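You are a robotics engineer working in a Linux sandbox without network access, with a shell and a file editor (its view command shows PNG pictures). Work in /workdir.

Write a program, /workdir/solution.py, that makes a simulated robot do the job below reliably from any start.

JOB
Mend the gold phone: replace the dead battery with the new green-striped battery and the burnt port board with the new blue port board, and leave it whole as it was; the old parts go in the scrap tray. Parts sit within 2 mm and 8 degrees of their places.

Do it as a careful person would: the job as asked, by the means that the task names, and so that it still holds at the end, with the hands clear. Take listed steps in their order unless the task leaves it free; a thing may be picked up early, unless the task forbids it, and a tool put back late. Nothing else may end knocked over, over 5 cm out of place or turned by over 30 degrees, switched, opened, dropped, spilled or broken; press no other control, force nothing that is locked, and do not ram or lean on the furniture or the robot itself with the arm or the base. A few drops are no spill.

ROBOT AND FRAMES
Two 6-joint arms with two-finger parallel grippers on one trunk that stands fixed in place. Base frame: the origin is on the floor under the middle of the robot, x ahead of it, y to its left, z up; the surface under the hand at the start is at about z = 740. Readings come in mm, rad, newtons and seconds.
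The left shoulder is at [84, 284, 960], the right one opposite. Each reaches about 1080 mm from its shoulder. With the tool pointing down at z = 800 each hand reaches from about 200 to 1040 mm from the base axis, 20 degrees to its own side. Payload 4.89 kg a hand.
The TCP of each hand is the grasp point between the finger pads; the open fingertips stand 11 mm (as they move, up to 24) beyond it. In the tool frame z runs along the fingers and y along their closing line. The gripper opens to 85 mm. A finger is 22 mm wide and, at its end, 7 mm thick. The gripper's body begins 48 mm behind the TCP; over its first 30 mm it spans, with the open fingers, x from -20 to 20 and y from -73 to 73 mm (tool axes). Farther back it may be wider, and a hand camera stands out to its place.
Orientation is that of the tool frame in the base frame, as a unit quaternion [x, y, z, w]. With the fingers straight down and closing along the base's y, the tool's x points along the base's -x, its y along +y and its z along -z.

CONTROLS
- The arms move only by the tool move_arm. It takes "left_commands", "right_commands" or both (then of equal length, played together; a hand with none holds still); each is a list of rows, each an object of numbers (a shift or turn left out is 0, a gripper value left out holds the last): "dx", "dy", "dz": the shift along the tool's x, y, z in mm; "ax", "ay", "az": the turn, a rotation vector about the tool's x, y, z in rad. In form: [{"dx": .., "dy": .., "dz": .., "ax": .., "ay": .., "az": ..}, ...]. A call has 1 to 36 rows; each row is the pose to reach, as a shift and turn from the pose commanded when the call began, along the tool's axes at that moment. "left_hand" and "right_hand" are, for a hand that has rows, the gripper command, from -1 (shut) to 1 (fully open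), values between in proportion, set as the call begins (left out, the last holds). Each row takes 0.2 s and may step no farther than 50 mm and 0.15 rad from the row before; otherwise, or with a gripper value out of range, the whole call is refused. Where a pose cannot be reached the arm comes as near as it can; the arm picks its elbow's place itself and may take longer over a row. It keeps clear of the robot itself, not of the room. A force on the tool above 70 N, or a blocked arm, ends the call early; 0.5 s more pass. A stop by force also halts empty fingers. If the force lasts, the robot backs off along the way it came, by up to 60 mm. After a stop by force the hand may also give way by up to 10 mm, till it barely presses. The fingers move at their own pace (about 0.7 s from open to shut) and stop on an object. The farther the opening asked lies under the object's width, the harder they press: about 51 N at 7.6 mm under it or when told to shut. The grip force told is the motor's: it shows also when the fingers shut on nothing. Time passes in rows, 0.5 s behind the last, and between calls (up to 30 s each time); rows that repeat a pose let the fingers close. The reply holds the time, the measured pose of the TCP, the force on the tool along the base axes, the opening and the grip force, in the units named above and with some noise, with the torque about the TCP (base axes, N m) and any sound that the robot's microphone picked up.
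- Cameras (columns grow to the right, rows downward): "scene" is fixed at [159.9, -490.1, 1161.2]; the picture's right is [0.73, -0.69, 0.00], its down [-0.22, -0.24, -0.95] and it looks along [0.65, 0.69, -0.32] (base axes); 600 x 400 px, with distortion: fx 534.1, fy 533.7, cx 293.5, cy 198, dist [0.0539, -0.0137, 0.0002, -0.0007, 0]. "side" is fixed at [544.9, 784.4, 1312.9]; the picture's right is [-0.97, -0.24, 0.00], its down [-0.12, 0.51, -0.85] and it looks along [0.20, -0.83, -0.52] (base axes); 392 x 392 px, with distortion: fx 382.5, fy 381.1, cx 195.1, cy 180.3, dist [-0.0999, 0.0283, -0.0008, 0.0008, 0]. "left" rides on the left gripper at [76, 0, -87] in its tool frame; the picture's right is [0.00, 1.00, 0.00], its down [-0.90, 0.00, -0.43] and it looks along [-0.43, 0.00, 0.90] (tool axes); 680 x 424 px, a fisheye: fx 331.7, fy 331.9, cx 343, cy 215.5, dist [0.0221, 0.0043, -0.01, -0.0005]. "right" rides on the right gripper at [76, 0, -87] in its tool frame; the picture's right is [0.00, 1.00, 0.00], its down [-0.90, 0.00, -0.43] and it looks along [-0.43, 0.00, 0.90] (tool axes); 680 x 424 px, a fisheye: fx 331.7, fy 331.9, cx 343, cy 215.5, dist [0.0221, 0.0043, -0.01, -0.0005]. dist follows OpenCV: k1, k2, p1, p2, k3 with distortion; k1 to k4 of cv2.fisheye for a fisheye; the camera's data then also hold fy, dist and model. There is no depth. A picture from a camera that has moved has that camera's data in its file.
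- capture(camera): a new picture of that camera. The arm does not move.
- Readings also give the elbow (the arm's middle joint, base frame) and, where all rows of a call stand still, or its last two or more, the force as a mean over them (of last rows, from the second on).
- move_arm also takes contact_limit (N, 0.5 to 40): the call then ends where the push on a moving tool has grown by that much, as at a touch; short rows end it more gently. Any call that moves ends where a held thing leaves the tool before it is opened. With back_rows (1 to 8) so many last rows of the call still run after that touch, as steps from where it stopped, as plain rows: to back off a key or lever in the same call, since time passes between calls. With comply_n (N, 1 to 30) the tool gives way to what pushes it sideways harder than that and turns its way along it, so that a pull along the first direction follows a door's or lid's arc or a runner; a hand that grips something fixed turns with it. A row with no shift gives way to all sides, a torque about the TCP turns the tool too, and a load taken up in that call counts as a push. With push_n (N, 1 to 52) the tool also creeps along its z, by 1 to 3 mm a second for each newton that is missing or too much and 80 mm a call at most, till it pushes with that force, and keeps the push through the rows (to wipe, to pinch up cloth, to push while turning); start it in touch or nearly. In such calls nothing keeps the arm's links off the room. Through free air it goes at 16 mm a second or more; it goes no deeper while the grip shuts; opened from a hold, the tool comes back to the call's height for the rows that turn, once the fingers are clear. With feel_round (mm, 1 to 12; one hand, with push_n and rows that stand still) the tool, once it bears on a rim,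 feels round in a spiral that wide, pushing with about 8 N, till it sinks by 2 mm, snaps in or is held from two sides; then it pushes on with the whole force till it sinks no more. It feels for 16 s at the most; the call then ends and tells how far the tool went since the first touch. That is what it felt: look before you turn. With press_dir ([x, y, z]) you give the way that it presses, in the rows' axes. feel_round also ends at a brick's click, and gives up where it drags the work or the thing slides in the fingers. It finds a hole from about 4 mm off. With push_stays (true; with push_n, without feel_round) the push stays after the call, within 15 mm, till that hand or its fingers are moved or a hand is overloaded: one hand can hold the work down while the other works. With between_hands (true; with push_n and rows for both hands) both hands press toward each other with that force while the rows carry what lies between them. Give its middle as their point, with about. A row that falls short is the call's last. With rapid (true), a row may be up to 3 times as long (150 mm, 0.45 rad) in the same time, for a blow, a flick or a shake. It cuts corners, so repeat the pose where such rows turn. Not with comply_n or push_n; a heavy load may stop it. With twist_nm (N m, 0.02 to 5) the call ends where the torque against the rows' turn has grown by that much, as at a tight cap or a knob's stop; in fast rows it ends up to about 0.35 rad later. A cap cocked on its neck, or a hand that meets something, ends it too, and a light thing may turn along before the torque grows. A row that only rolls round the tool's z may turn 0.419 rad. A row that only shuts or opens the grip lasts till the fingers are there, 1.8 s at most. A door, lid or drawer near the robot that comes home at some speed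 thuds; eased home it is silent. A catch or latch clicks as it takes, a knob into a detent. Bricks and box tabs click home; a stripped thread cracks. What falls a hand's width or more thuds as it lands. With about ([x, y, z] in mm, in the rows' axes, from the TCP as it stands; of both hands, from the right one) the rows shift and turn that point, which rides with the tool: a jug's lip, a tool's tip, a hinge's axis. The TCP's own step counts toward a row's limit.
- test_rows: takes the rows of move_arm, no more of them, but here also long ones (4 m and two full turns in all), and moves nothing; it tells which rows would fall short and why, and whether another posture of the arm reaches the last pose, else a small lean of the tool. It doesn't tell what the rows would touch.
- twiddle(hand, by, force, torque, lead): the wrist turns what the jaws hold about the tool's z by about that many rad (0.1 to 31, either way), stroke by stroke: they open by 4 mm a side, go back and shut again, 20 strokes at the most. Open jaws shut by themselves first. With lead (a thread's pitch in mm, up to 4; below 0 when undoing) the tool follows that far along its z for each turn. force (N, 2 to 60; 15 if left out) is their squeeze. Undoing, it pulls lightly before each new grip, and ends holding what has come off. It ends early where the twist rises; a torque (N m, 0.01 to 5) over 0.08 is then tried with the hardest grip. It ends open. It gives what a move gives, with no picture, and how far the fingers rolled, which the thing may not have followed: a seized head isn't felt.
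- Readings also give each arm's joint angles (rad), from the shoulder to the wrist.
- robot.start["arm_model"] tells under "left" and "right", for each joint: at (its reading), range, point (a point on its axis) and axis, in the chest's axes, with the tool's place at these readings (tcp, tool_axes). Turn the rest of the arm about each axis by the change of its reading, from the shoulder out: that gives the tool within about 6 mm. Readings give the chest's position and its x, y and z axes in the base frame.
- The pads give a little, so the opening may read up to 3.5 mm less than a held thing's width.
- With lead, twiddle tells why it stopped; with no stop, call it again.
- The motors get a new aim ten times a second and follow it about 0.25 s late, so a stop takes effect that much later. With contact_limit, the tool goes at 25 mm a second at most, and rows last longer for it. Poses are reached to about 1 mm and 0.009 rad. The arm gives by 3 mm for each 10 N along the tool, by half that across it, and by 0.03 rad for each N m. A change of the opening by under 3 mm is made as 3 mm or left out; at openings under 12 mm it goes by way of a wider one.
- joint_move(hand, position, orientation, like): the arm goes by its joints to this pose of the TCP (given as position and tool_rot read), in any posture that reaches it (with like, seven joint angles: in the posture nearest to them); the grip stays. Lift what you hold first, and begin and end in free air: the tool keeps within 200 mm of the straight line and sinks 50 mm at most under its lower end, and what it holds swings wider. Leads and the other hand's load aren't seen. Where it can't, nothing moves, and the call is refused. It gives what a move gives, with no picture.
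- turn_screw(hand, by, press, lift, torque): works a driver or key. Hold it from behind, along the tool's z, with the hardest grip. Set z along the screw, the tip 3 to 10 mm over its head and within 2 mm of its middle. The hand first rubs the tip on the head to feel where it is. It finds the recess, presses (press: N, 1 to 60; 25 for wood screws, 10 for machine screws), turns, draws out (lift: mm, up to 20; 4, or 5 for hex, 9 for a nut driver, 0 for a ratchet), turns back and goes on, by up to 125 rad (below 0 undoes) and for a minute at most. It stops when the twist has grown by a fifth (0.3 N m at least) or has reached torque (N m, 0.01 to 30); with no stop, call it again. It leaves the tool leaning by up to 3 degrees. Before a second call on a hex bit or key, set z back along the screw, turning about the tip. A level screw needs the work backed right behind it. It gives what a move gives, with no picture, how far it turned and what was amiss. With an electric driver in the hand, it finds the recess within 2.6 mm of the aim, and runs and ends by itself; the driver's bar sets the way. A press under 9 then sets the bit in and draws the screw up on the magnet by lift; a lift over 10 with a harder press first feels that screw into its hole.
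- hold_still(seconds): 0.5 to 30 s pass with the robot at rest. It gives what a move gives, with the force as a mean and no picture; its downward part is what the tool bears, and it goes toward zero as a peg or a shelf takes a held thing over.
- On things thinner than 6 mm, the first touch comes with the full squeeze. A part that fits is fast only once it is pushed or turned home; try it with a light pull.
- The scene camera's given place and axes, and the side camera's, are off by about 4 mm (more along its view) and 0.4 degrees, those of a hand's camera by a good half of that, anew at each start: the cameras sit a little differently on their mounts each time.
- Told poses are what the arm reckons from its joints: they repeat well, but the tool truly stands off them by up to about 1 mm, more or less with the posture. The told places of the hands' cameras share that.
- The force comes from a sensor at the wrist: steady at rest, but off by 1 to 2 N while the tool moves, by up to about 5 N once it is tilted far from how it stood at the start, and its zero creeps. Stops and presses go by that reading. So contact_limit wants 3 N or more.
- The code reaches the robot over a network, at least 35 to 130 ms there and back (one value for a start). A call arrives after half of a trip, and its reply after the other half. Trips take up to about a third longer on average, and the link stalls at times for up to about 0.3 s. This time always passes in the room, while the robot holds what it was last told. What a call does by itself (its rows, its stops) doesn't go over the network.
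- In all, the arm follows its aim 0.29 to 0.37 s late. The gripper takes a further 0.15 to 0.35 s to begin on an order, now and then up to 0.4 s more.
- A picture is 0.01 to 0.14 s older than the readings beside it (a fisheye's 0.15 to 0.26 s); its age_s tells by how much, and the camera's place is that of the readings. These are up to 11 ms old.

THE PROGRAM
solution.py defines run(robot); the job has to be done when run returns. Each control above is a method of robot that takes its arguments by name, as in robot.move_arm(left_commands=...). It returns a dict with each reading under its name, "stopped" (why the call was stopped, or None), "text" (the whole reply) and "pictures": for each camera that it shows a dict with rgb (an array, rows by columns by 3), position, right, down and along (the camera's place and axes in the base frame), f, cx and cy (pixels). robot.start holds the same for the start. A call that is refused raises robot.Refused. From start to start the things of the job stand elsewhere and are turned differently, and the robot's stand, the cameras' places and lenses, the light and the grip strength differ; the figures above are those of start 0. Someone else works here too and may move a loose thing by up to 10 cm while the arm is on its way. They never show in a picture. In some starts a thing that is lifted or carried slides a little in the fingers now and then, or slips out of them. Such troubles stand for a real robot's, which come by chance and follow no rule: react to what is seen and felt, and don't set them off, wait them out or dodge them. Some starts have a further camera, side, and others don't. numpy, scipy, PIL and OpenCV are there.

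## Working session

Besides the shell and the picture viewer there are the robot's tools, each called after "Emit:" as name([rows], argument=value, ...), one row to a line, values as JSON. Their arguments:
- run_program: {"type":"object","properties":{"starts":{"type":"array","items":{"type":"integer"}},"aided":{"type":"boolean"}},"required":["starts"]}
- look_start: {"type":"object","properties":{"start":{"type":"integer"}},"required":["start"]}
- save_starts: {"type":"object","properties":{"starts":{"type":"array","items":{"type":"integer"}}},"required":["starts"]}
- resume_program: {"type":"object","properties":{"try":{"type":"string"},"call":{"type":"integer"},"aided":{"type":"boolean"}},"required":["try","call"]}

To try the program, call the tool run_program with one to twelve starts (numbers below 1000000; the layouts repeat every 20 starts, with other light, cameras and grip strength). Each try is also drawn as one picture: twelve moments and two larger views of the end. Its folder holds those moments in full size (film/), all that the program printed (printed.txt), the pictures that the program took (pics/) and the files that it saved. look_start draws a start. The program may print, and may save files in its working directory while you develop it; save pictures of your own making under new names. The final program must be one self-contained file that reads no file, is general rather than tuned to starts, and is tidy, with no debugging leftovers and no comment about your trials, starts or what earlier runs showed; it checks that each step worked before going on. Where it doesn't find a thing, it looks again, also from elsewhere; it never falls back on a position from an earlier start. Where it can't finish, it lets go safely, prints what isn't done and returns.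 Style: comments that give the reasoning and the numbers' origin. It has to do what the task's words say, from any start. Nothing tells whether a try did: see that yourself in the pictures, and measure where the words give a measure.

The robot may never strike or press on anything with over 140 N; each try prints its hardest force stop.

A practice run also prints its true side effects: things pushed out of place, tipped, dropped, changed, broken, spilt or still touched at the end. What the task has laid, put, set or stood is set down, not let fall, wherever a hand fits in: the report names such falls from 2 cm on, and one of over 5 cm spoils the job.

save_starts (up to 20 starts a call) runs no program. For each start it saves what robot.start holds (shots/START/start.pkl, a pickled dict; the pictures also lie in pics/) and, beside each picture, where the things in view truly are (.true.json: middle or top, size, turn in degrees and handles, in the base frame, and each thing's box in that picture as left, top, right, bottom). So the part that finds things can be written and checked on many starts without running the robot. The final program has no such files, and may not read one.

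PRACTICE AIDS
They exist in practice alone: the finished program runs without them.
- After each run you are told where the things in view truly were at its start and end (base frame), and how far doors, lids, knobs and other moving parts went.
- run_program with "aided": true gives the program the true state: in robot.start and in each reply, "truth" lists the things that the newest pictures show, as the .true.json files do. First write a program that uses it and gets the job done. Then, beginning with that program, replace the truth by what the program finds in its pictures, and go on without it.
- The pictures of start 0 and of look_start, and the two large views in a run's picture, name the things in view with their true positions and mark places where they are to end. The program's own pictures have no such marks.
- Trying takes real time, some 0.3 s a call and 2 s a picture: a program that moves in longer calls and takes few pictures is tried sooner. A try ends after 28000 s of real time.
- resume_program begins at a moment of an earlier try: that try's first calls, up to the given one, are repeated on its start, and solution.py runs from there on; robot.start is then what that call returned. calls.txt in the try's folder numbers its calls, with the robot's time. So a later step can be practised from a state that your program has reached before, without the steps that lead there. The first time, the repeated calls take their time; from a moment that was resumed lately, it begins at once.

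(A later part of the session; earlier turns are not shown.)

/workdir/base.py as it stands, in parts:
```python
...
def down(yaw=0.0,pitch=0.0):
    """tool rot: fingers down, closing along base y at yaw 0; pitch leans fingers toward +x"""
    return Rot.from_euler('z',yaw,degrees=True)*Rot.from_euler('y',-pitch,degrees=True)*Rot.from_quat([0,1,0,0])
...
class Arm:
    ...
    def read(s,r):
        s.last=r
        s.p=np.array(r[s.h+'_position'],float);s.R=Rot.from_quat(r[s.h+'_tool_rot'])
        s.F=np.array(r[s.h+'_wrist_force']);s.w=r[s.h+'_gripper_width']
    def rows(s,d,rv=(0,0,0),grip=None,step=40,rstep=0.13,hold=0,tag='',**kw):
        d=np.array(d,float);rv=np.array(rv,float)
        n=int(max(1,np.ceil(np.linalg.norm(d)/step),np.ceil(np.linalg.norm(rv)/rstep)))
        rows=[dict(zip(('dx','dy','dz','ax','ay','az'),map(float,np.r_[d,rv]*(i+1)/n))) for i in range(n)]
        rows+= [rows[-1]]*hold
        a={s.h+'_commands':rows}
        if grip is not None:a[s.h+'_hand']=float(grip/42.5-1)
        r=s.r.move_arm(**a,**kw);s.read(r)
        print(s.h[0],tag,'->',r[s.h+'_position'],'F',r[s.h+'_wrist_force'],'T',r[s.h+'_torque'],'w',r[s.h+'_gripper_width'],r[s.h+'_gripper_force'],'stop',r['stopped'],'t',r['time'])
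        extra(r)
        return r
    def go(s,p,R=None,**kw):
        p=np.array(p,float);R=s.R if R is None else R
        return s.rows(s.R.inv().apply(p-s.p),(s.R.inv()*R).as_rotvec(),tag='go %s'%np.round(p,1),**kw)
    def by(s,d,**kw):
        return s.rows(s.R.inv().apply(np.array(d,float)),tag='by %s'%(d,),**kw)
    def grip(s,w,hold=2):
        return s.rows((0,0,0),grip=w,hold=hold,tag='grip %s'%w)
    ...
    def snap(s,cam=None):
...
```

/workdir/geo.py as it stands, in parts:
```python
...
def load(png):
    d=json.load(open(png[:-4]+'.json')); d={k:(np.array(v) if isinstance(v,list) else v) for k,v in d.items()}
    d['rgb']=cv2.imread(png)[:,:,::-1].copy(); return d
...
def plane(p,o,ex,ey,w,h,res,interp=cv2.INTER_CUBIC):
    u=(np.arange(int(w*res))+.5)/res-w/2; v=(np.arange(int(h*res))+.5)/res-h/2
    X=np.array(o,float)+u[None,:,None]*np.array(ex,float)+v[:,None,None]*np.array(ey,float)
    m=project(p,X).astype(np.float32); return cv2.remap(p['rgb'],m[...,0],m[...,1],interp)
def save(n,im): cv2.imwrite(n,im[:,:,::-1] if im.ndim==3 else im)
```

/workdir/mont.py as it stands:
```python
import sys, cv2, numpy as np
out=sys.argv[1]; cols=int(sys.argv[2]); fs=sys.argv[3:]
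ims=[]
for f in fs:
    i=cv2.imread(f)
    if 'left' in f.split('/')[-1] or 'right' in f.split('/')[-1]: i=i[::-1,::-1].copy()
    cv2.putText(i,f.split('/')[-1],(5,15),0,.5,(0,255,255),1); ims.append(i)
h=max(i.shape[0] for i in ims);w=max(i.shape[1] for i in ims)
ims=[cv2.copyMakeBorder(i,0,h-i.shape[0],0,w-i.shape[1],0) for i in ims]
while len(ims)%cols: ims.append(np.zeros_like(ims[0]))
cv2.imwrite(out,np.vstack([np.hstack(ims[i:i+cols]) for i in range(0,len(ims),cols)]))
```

View /workdir/tmp/m.png

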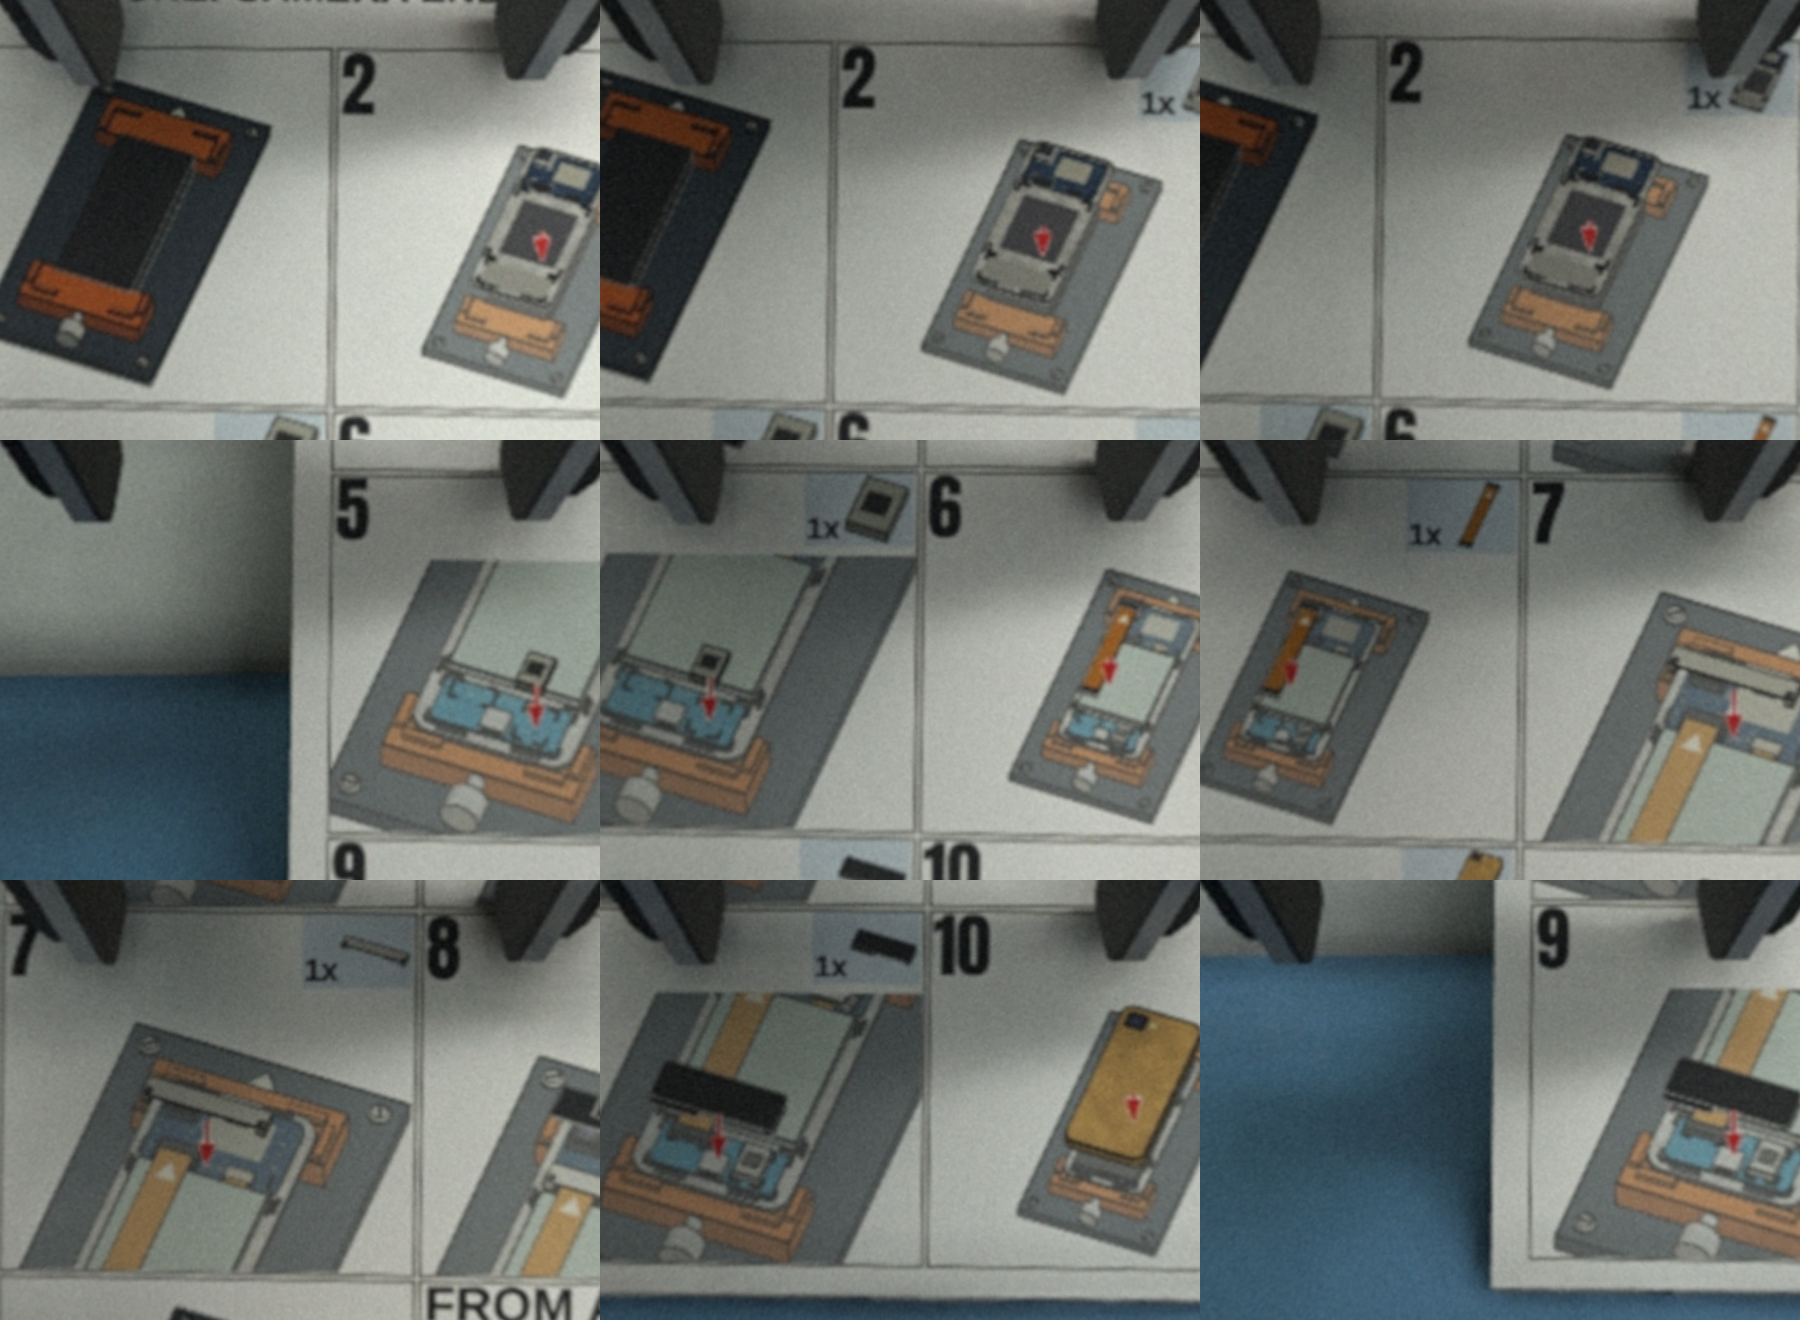

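View /workdir/tmp/m2.png

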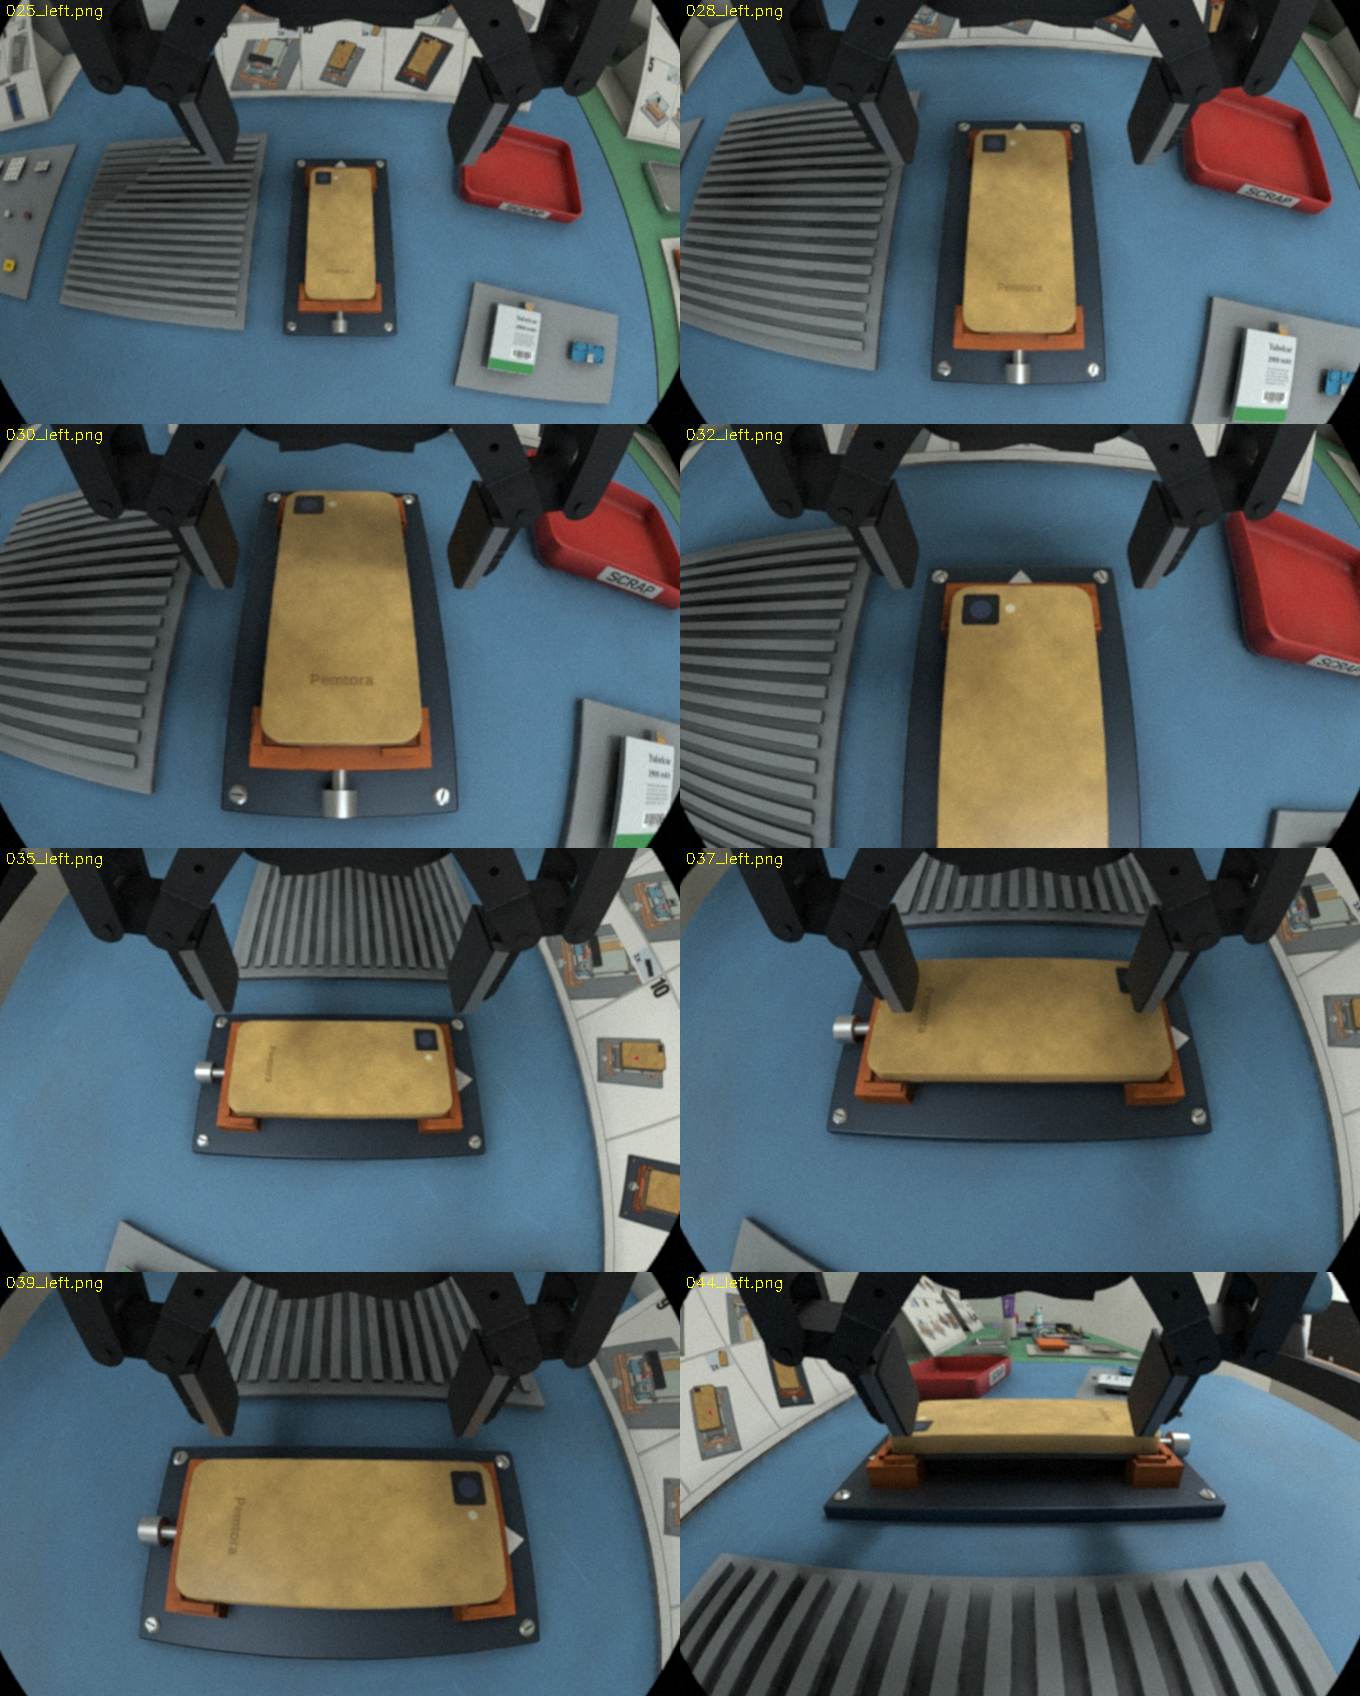

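```bash
cd /workdir; cat > main.py <<'E'
def run(robot):
    L=Arm(robot,'left');R=Arm(robot,'right')
    R.go([500,-500,1050],down(0,0))
    L.go([600,200,800],down(0,0))
    for w in (85,70,58,48,35,20,10,0):
        L.go([600,200,770],down(0,0),grip=w,hold=4)
        L.snap()
        L.by([0,0,-25],step=1,contact_limit=4)
        r=robot.hold_still(seconds=0.5);L.read(r);print('W',w,L.w,L.p,L.F)
    L.go([739,147,850],down(0,0),grip=75)
    L.go([739,147,800],down(0,0),hold=1)
    L.go([739,147,784],down(0,0),hold=1);L.snap()
    L.grip(50,hold=5);L.snap()
    for i in range(12):
        L.by([0,0,1.5],hold=1)
    L.snap()
    L.by([0,0,40]);L.snap();L.snap('scene')
E
cat base.py main.py > solution.py
```

```text
(no output)
```

Emit:
run_program(starts=[0], aided=true)

```text
start 0: the program ran to its end; ended at 77 s after 56 calls; force stops 0; side effects: pm cover is still touched; picture: runs/005_start0/film.png
truly, at the start (base frame, mm): green-striped battery middle [670.0, 27.0, 755.0], turned -100.0 degrees; blue port board middle [650.0, -64.0, 755.0], turned -100.0 degrees; phone mid frame middle [739.0, 147.0, 765.0], turned -90.0 degrees; gold back shell middle [739.0, 147.0, 767.0], turned -90.0 degrees; scrap top [825.0, -62.0, 744.0], turned -112.0 degrees; rubber press pad middle [677.0, -382.0, 757.0], turned -90.0 degrees; ribbed rest middle [759.0, 347.0, 745.0], turned -90.0 degrees; new display middle [572.0, -382.0, 753.0], turned 180.0 degrees; display rest middle [622.0, -382.0, 746.0], turned -90.0 degrees; spares rest middle [658.0, -19.0, 746.0], turned -100.0 degrees; yellow sim card middle [681.0, 575.0, 753.0], turned -90.0 degrees; coin motor middle [754.0, 567.0, 755.0], turned -90.0 degrees; scrap tray middle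 [825.0, -62.0, 752.0], turned -112.0 degrees; white torch module middle [754.0, 619.0, 755.0], turned -90.0 degrees; steel board shield middle [831.0, 575.0, 755.0], turned -90.0 degrees; ringer speaker middle [681.0, 647.0, 755.0], turned -90.0 degrees
truly, at the end (base frame, mm): green-striped battery middle [670.0, 27.0, 755.0], turned -100.0 degrees; blue port board middle [650.0, -64.0, 755.0], turned -100.0 degrees; phone mid frame middle [739.0, 147.0, 765.0], turned -90.0 degrees; orange ribbon bridge middle [733.0, 159.0, 767.0], turned -90.0 degrees; steel retainer middle [770.0, 148.0, 767.0], turned -90.0 degrees; black board guard middle [784.0, 147.0, 767.0], turned -90.0 degrees; loudspeaker unit middle [690.0, 147.0, 767.0], turned -90.0 degrees; gold back shell middle [739.0, 147.0, 825.0], turned -90.0 degrees; dead battery middle [737.0, 147.0, 765.0], turned -90.0 degrees; burnt port board middle [690.0, 147.0, 766.0], turned -90.0 degrees; scrap top [825.0, -62.0, 744.0], turned -112.0 degrees; spares rest middle [658.0, -19.0, 746.0], turned -100.0 degrees; ribbed rest middle [759.0, 347.0, 745.0], turned -90.0 degrees; scrap tray middle [825.0, -62.0, 752.0], turned -112.0 degrees; leaflet middle [1032.0, 147.0, 873.0], turned -90.0 degrees; new display middle [572.0, -382.0, 753.0], turned 180.0 degrees
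grip 50 -> [739.0, 146.8, 784.8] F [3.0, -2.3, -0.1] T [-0.14, 0.1, 0.02] w 58.0 44.5 stop None t 61.3
l by [0, 0, 1.5] -> [739.0, 146.8, 784.8] F [0.8, 0.0, -2.5] T [-0.18, 0.09, 0.01] w 58.0 45.1 stop None t 62.5
l by [0, 0, 1.5] -> [739.0, 146.8, 784.8] F [0.3, 0.1, -5.6] T [-0.18, 0.06, 0.02] w 58.0 44.7 stop None t 63.7
l by [0, 0, 1.5] -> [739.0, 146.8, 784.8] F [0.6, -0.1, -11.5] T [-0.2, 0.07, 0.02] w 58.0 45.4 stop None t 64.8
l by [0, 0, 1.5] -> [739.0, 146.8, 784.8] F [-0.1, -0.2, -14.5] T [-0.18, 0.05, 0.02] w 58.0 44.8 stop None t 66.0
l by [0, 0, 1.5] -> [739.0, 146.8, 784.8] F [0.0, -0.4, -20.5] T [-0.17, 0.05, 0.02] w 58.0 45.3 stop None t 67.1
l by [0, 0, 1.5] -> [741.0, 146.2, 797.2] F [0.1, 0.5, 1.4] T [-0.05, 0.03, -0.01] w 58.0 45.2 stop None t 68.3
   >> heard: pop
l by [0, 0, 1.5] -> [739.4, 147.0, 794.6] F [0.0, -0.5, -0.7] T [0.08, 0.0, 0.01] w 58.0 44.8 stop None t 69.4
l by [0, 0, 1.5] -> [739.4, 147.2, 796.7] F [0.4, -0.9, -0.5] T [0.13, 0.04, 0.01] w 58.0 45.2 stop None t 70.6
l by [0, 0, 1.5] -> [739.5, 147.2, 797.5] F [0.1, -0.8, -0.6] T [0.13, 0.0, 0.0] w 58.0 44.6 stop None t 71.7
l by [0, 0, 1.5] -> [739.5, 146.9, 799.4] F [-0.1, -0.5, -0.6] T [0.06, -0.02, 0.01] w 58.0 45.2 stop None t 72.8
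l by [0, 0, 1.5] -> [739.4, 147.2, 800.5] F [-0.3, -0.1, -0.9] T [0.01, -0.04, 0.0] w 58.0 44.8 stop None t 74.0
l by [0, 0, 1.5] -> [739.3, 147.1, 802.6] F [0.0, 0.1, -0.7] T [-0.02, 0.0, -0.01] w 58.0 44.5 stop None t 75.1
l by [0, 0, 40] -> [738.8, 147.9, 842.3] F [-0.4, -0.5, -0.6] T [0.07, -0.05, -0.01] w 58.0 44.9 stop None t 76.2
   truth {'name': 'loudspeaker unit', 'centre': [690.0, 147.0, 767.0], 'size': [46.0, 17.0, 6.0], 'yaw': -90.0, 'tilt': 0, 'foot_top_z': [765.0, 770.0]}
   truth {'name': 'burnt port board', 'centre': [690.0, 147.0, 766.0], 'size': [46.0, 19.0, 5.0], 'yaw': -90.0, 'tilt': 0, 'foot_top_z': [763.0, 768.0]}
   truth {'name': 'orange ribbon bridge', 'centre': [733.0, 159.0, 767.0], 'size': [14.0, 81.0, 4.0], 'yaw': -90.0, 'tilt': 0, 'foot_top_z': [765.0, 769.0]}
   truth {'name': 'steel retainer', 'centre': [770.0, 148.0, 767.0], 'size': [45.0, 8.0, 5.0], 'yaw': -90.0, 'tilt': 0, 'foot_top_z': [765.0, 769.0]}
   truth {'name': 'black board guard', 'centre': [784.0, 147.0, 767.0], 'size': [48.0, 27.0, 6.0], 'yaw': -90.0, 'tilt': 0, 'foot_top_z': [765.0, 770.0]}
   truth {'name': 'dead battery', 'centre': [737.0, 147.0, 765.0], 'size': [48.0, 68.0, 5.0], 'yaw': -90.0, 'tilt': 0, 'foot_top_z': [763.0, 768.0]}
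```

```bash
cd /workdir; grep -E "^W|>>" runs/005_start0/printed.txt; sed -n 25,50p runs/005_start0/printed.txt | cut -c1-200; ls runs/005_start0/pics | grep png; cat runs/005_start0/calls.txt | tail -5; P=runs/005_start0/pics; python3 mont.py tmp/m2.png 2 $(ls $P/*_left.png | tail -4)
```

```text
   >> stopped in row 25 (left hand): the force on the tool changed by as much as was asked; the commanded pose now lies on the row's line, as far along as the tool got
W 85 85.2 [600.2 199.8 750.5] [-0.5  0.1  0.9]
   >> stopped in row 17 (left hand): the force on the tool changed by as much as was asked; the commanded pose now lies on the row's line, as far along as the tool got
W 70 70.3 [600.5 199.7 755.9] [-0.4 -0.4  0.2]
   >> stopped in row 14 (left hand): the force on the tool changed by as much as was asked; the commanded pose now lies on the row's line, as far along as the tool got
W 58 58.3 [599.8 200.5 758.8] [-0.1 -0.5  0.3]
   >> stopped in row 12 (left hand): the force on the tool changed by as much as was asked; the commanded pose now lies on the row's line, as far along as the tool got
W 48 48.4 [599.8 199.6 761. ] [ 0.  -0.1  0.4]
   >> stopped in row 10 (left hand): the force on the tool changed by as much as was asked; the commanded pose now lies on the row's line, as far along as the tool got
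W 35 35.2 [600.1 200.1 762.7] [ 0.2  0.  -0.2]
   >> stopped in row 9 (left hand): the force on the tool changed by as much as was asked; the commanded pose now lies on the row's line, as far along as the tool got
W 20 20.4 [599.4 200.2 763.7] [-0.3 -0.5  0.4]
   >> stopped in row 9 (left hand): the force on the tool changed by as much as was asked; the commanded pose now lies on the row's line, as far along as the tool got
W 10 10.3 [600.8 199.8 763.8] [-0.3  0.   0.2]
   >> stopped in row 9 (left hand): the force on the tool changed by as much as was asked; the commanded pose now lies on the row's line, as far along as the tool got
W 0 0.0 [599.7 200.  763.4] [-0.2  0.   0. ]
   >> heard: pop
   >> stopped in row 17 (left hand): the force on the tool changed by as much as was asked; the commanded pose now lies on the row's line, as far along as the tool got
W 70 70.3 [600.5 199.7 755.9] [-0.4 -0.4  0.2]
l go [600. 200. 770.] -> [599.5, 200.6, 770.0] F [-0.2, -0.3, -0.5] T [0.04, -0.03, -0.01] w 58.3 0.0 stop None t 22.3
l by [0, 0, -25] -> [599.7, 200.5, 758.8] F [-0.2, -0.5, 0.5] T [0.05, -0.01, 0.01] w 58.3 0.0 stop stopped in row 14 (left hand): the force on the tool changed by as much as was asked; the commanded 
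   >> stopped in row 14 (left hand): the force on the tool changed by as much as was asked; the commanded pose now lies on the row's line, as far along as the tool got
W 58 58.3 [599.8 200.5 758.8] [-0.1 -0.5  0.3]
l go [600. 200. 770.] -> [599.2, 200.3, 769.9] F [0.1, -0.3, -0.8] T [0.04, 0.01, -0.01] w 48.4 0.0 stop None t 28.6
l by [0, 0, -25] -> [599.7, 199.6, 761.0] F [-0.1, -0.2, 0.9] T [0.02, 0.01, 0.01] w 48.4 0.0 stop stopped in row 12 (left hand): the force on the tool changed by as much as was asked; the commanded p
   >> stopped in row 12 (left hand): the force on the tool changed by as much as was asked; the commanded pose now lies on the row's line, as far along as the tool got
W 48 48.4 [599.8 199.6 761. ] [ 0.  -0.1  0.4]
l go [600. 200. 770.] -> [599.9, 200.2, 769.8] F [0.1, -0.3, -0.6] T [0.03, 0.02, 0.0] w 35.2 0.0 stop None t 34.5
l by [0, 0, -25] -> [600.1, 200.1, 762.7] F [0.1, -0.3, 0.3] T [0.03, 0.02, 0.02] w 35.2 0.1 stop stopped in row 10 (left hand): the force on the tool changed by as much as was asked; the commanded po
   >> stopped in row 10 (left hand): the force on the tool changed by as much as was asked; the commanded pose now lies on the row's line, as far along as the tool got
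W 35 35.2 [600.1 200.1 762.7] [ 0.2  0.  -0.2]
l go [600. 200. 770.] -> [599.6, 200.1, 769.7] F [0.3, -0.5, -0.4] T [0.08, 0.03, 0.0] w 20.4 0.1 stop None t 40.0
l by [0, 0, -25] -> [599.4, 200.2, 763.7] F [-0.2, -0.6, 0.5] T [0.09, -0.04, 0.02] w 20.4 0.1 stop stopped in row 9 (left hand): the force on the tool changed by as much as was asked; the commanded p
   >> stopped in row 9 (left hand): the force on the tool changed by as much as was asked; the commanded pose now lies on the row's line, as far along as the tool got
W 20 20.4 [599.4 200.2 763.7] [-0.3 -0.5  0.4]
l go [600. 200. 770.] -> [600.3, 199.6, 769.7] F [-0.1, -0.1, -0.5] T [0.02, -0.01, 0.0] w 10.3 0.1 stop None t 45.3
l by [0, 0, -25] -> [600.8, 199.8, 763.8] F [0.0, 0.1, 0.4] T [-0.01, -0.01, 0.02] w 10.3 0.0 stop stopped in row 9 (left hand): the force on the tool changed by as much as was asked; the commanded po
   >> stopped in row 9 (left hand): the force on the tool changed by as much as was asked; the commanded pose now lies on the row's line, as far along as the tool got
W 10 10.3 [600.8 199.8 763.8] [-0.3  0.   0.2]
l go [600. 200. 770.] -> [599.3, 200.1, 769.8] F [-0.1, -0.1, -0.8] T [0.02, -0.01, -0.01] w 0.0 36.2 stop None t 50.8
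l by [0, 0, -25] -> [599.7, 200.0, 763.4] F [-0.1, 0.0, 0.2] T [-0.01, 0.0, 0.01] w 0.0 36.9 stop stopped in row 9 (left hand): the force on the tool changed by as much as was asked; the commanded pos
   >> stopped in row 9 (left hand): the force on the tool changed by as much as was asked; the commanded pose now lies on the row's line, as far along as the tool got
W 0 0.0 [599.7 200.  763.4] [-0.2  0.   0. ]
000_left.png
000_right.png
000_scene.png
000_side.png
005_left.png
010_left.png
015_left.png
020_left.png
025_left.png
030_left.png
035_left.png
040_left.png
048_left.png
050_left.png
066_left.png
068_left.png
069_scene.png
52 75.1 s move_arm
53 75.2 s capture
54 76.2 s move_arm
55 76.3 s capture
56 76.5 s capture
```

View /workdir/tmp/m2.png

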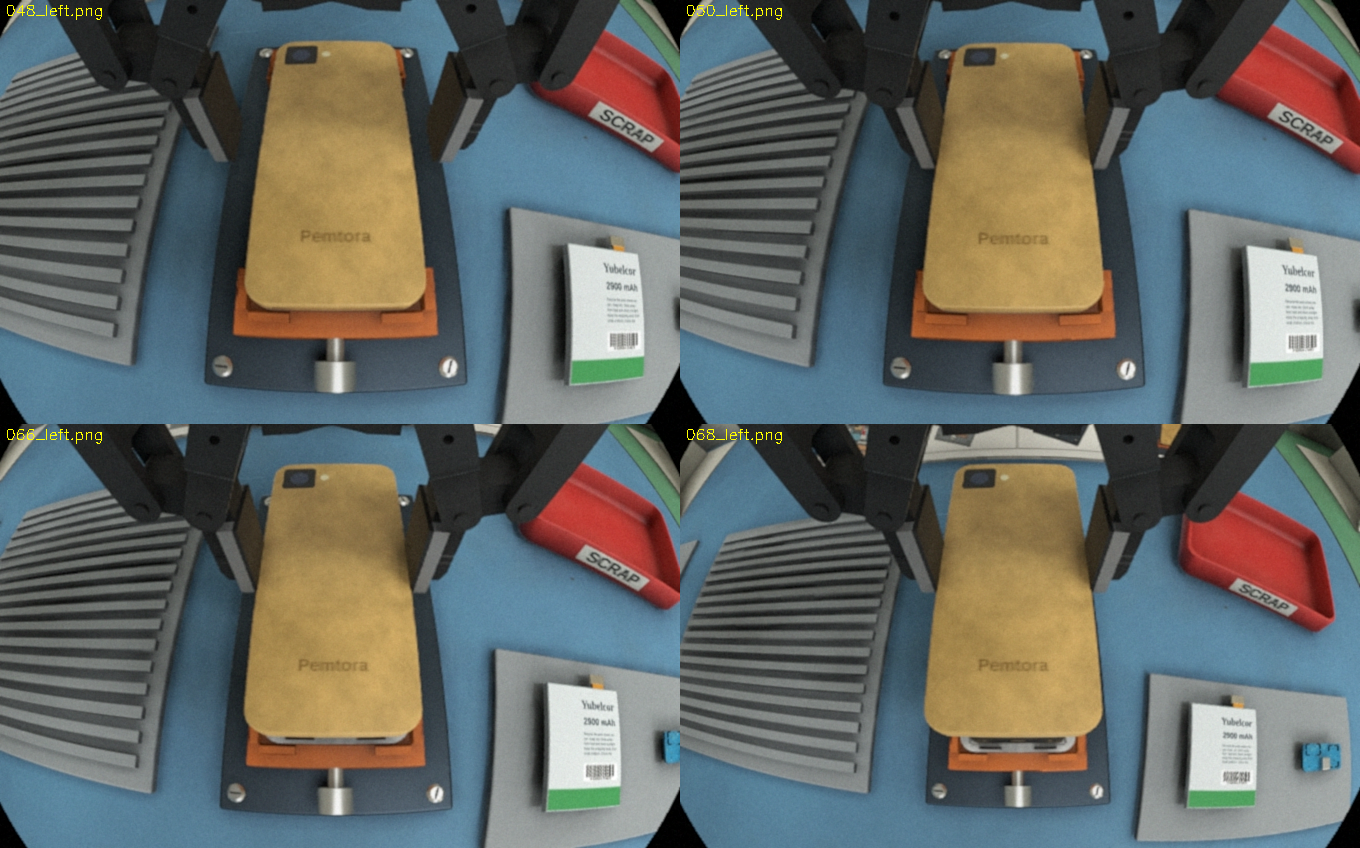

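```bash
cd /workdir; sed -i "s/'stop',r\['stopped'\],/'stop',bool(r['stopped']),/" base.py; cat >> base.py <<'E'
def tip(w): return float(np.interp(w,[0,10,20,35,48,58,70,85],[23.4,23.8,23.7,22.7,21.0,18.8,15.9,10.5]))
def survey(L,x=739,y=147,z=800):
    L.go([x,y,z+20],down(0,0),grip=85)
    for dx in (-10,35,80):
        L.go([x+dx,y,z-10],down(0,0),hold=1);L.snap()
    for dx in (-45,40):
        L.go([x+dx,y+20,z-10],down(90,0),hold=1);L.snap()
    L.go([x,y,z+20],down(0,0))
    for dx in (-45,40):
        L.go([x+dx,y-20,z-10],down(-90,0),hold=1);L.snap()
    L.go([x,y,z+20],down(0,0))
E
cat > main.py <<'E'
def run(robot):
    L=Arm(robot,'left')
    L.go([759,420,840],down(0,0))
    L.go([759,420,777],down(0,0))
    L.by([0,0,-10],step=1,contact_limit=4)
    L.grip(70,hold=3)
    L.by([0,0,60]);L.snap()
    survey(L)
    L.go([739,147,790],down(0,30),hold=1);L.snap()
    L.go([700,147,790],down(0,40),hold=1);L.snap()
    L.go([739,147,820],down(0,0))
    L.go([690,27,780],down(-10,0),hold=1);L.snap()
    L.go([680,-64,780],down(-10,0),hold=1);L.snap()
    L.go([640,-64,775],down(-10,40),hold=1);L.snap()
    L.go([640,27,775],down(-10,40),hold=1);L.snap()
    L.go([739,147,820],down(0,0))
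E
cat base.py main.py > solution.py
```

```text
(no output)
```

Emit:
resume_program(try="005_start0", call=54, aided=true)

```text
start 0: the program ran to its end; ended at 126 s after 37 calls; force stops 0; side effects: none; picture: runs/006_start0/film.png
truly, at the start (base frame, mm): green-striped battery middle [670.0, 27.0, 755.0], turned -100.0 degrees; blue port board middle [650.0, -64.0, 755.0], turned -100.0 degrees; phone mid frame middle [739.0, 147.0, 765.0], turned -90.0 degrees; gold back shell middle [739.0, 147.0, 767.0], turned -90.0 degrees; scrap top [825.0, -62.0, 744.0], turned -112.0 degrees; rubber press pad middle [677.0, -382.0, 757.0], turned -90.0 degrees; ribbed rest middle [759.0, 347.0, 745.0], turned -90.0 degrees; new display middle [572.0, -382.0, 753.0], turned 180.0 degrees; display rest middle [622.0, -382.0, 746.0], turned -90.0 degrees; spares rest middle [658.0, -19.0, 746.0], turned -100.0 degrees; yellow sim card middle [681.0, 575.0, 753.0], turned -90.0 degrees; coin motor middle [754.0, 567.0, 755.0], turned -90.0 degrees; scrap tray middle [825.0, -62.0, 752.0], turned -112.0 degrees; white torch module middle [754.0, 619.0, 755.0], turned -90.0 degrees; steel board shield middle [831.0, 575.0, 755.0], turned -90.0 degrees; ringer speaker middle [681.0, 647.0, 755.0], turned -90.0 degrees
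truly, at the end (base frame, mm): green-striped battery middle [670.0, 27.0, 755.0], turned -100.0 degrees; blue port board middle [650.0, -64.0, 755.0], turned -100.0 degrees; steel buzzer motor middle [690.0, 134.0, 766.0], turned -90.0 degrees; phone mid frame middle [739.0, 147.0, 765.0], turned -90.0 degrees; orange ribbon bridge middle [733.0, 159.0, 767.0], turned -90.0 degrees; steel retainer middle [770.0, 148.0, 767.0], turned -90.0 degrees; black board guard middle [784.0, 147.0, 767.0], turned -90.0 degrees; loudspeaker unit middle [690.0, 147.0, 767.0], turned -90.0 degrees; gold back shell middle [759.0, 420.0, 754.0], turned -90.0 degrees; dead battery middle [737.0, 147.0, 765.0], turned -90.0 degrees; burnt port board middle [690.0, 147.0, 766.0], turned -90.0 degrees; scrap top [825.0, -62.0, 744.0], turned -112.0 degrees; spares rest middle [658.0, -19.0, 746.0], turned -100.0 degrees; ribbed rest middle [759.0, 347.0, 745.0], turned -90.0 degrees; scrap tray middle [825.0, -62.0, 752.0], turned -112.0 degrees; leaflet middle [1032.0, 147.0, 873.0], turned -90.0 degrees
 [774. 147. 790.] -> [773.5, 146.9, 790.0] F [-0.5, -0.2, -0.1] T [0.01, -0.08, -0.01] w 85.2 0.2 stop False t 91.7
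l go [819. 147. 790.] -> [819.1, 146.9, 789.7] F [-0.5, -0.4, -0.4] T [0.03, -0.07, -0.01] w 85.2 0.1 stop False t 93.2
l go [694. 167. 790.] -> [694.7, 166.8, 791.2] F [0.4, 0.0, -0.2] T [0.0, 0.06, 0.0] w 85.2 0.0 stop False t 96.8
l go [779. 167. 790.] -> [778.3, 167.7, 789.1] F [-0.7, -0.7, 0.1] T [0.07, -0.1, 0.0] w 85.2 0.1 stop False t 98.5
   truth {'name': 'steel buzzer motor', 'centre': [690.0, 134.0, 766.0], 'size': [10.0, 14.0, 4.0], 'yaw': -90.0, 'tilt': 0, 'foot_top_z': [764.0, 768.0]}
l go [739. 147. 820.] -> [739.5, 146.6, 820.7] F [-0.1, -0.3, -0.5] T [0.05, -0.01, 0.0] w 85.2 0.1 stop False t 102.0
l go [694. 127. 790.] -> [693.7, 127.1, 789.4] F [0.3, -0.4, -0.2] T [0.04, 0.04, -0.01] w 85.2 0.1 stop False t 105.5
l go [779. 127. 790.] -> [778.7, 127.4, 789.7] F [-0.7, -0.3, 0.0] T [0.02, -0.1, 0.0] w 85.2 0.2 stop False t 107.2
l go [739. 147. 820.] -> [739.2, 146.6, 819.9] F [0.1, -0.5, 0.1] T [0.07, 0.01, -0.01] w 85.2 0.1 stop False t 110.6
l go [739. 147. 790.] -> [739.2, 147.7, 790.2] F [-1.2, -0.6, 1.0] T [0.05, -0.06, 0.06] w 85.2 0.1 stop False t 112.6
l go [700. 147. 790.] -> [700.4, 146.8, 789.9] F [-0.9, -0.4, 0.8] T [0.02, 0.0, 0.05] w 85.2 0.0 stop False t 114.0
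l go [739. 147. 820.] -> [738.3, 146.6, 819.8] F [-0.4, -0.3, -0.1] T [0.03, -0.06, -0.01] w 85.2 0.1 stop False t 116.1
l go [690.  27. 780.] -> [689.6, 27.2, 780.1] F [-0.3, 0.3, -0.1] T [-0.04, -0.03, 0.0] w 85.2 0.0 stop False t 117.8
   truth {'name': 'red frame', 'centre': [637.0, -617.0, 756.0], 'size': [71.0, 156.0, 8.0], 'yaw': 180.0, 'tilt': 180, 'foot_top_z': [752.0, 760.0]}
l go [680. -64. 780.] -> [680.7, -64.1, 779.6] F [-0.3, -0.1, -0.3] T [0.01, -0.05, 0.01] w 85.2 0.0 stop False t 119.5
   truth {'name': 'rubber press pad', 'centre': [677.0, -382.0, 757.0], 'size': [144.0, 56.0, 8.0], 'yaw': -90.0, 'tilt': 0, 'foot_top_z': [753.0, 761.0]}
   truth {'name': 'display rest', 'centre': [622.0, -382.0, 746.0], 'size': [180.0, 210.0, 13.0], 'yaw': -90.0, 'tilt': 0, 'foot_top_z': [740.0, 753.0]}
l go [640. -64. 775.] -> [639.2, -63.9, 776.2] F [-1.0, -0.6, 1.5] T [0.06, 0.05, 0.08] w 85.2 0.0 stop False t 121.7
l go [640.  27. 775.] -> [640.0, 27.4, 774.1] F [-1.0, -0.7, 1.6] T [0.06, 0.03, 0.1] w 85.2 0.1 stop False t 123.4
l go [739. 147. 820.] -> [738.5, 147.4, 820.7] F [-0.2, -0.6, -0.2] T [0.08, -0.03, 0.0] w 85.2 0.1 stop False t 125.6
```

```bash
cd /workdir; cat > ortho.py <<'E'
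# usage: ortho.py out cols x y z w h res files...   (picture: up=+x, left=+y)
import sys
from geo import *
out=sys.argv[1];cols=int(sys.argv[2]);x,y,z,w,h,res=map(float,sys.argv[3:9])
ims=[]
for f in sys.argv[9:]:
    p=load(f);im=plane(p,[x,y,z],[0,-1,0],[-1,0,0],w,h,res).copy()
    for gx in range(int(np.ceil((x-h/2)/10))*10,int(x+h/2),10):
        v=int((x+h/2-gx)*res);cv2.line(im,(0,v),(8,v),(255,255,0),1);cv2.putText(im,str(gx),(10,v+4),0,.35,(255,255,0),1)
    for gy in range(int(np.ceil((y-w/2)/10))*10,int(y+w/2),10):
        u=int((y+w/2-gy)*res);cv2.line(im,(u,0),(u,8),(255,255,0),1);cv2.putText(im,str(gy),(u-10,20),0,.35,(255,255,0),1)
    cv2.putText(im,f.split('/')[-1][:3],(40,im.shape[0]-5),0,.5,(0,255,255),1)
    ims.append(im)
while len(ims)%cols: ims.append(np.zeros_like(ims[0]))
save(out,np.vstack([np.hstack(ims[i:i+cols]) for i in range(0,len(ims),cols)]))
E
P=runs/006_start0/pics; ls $P/*left.png; F=($(ls $P/*_left.png | tail -13)); python3 ortho.py tmp/m.png 4 739 147 769 70 136 6.5 ${F[0]} ${F[2]} ${F[3]} ${F[4]} ${F[5]} ${F[6]} ${F[7]} ${F[8]}; python3 mont.py tmp/m2.png 2 ${F[@]:9}
```

```text
runs/006_start0/pics/075_left.png
runs/006_start0/pics/079_left.png
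runs/006_start0/pics/081_left.png
runs/006_start0/pics/083_left.png
runs/006_start0/pics/086_left.png
runs/006_start0/pics/089_left.png
runs/006_start0/pics/093_left.png
runs/006_start0/pics/095_left.png
runs/006_start0/pics/099_left.png
runs/006_start0/pics/101_left.png
runs/006_start0/pics/104_left.png
runs/006_start0/pics/107_left.png
runs/006_start0/pics/109_left.png
runs/006_start0/pics/111_left.png
```

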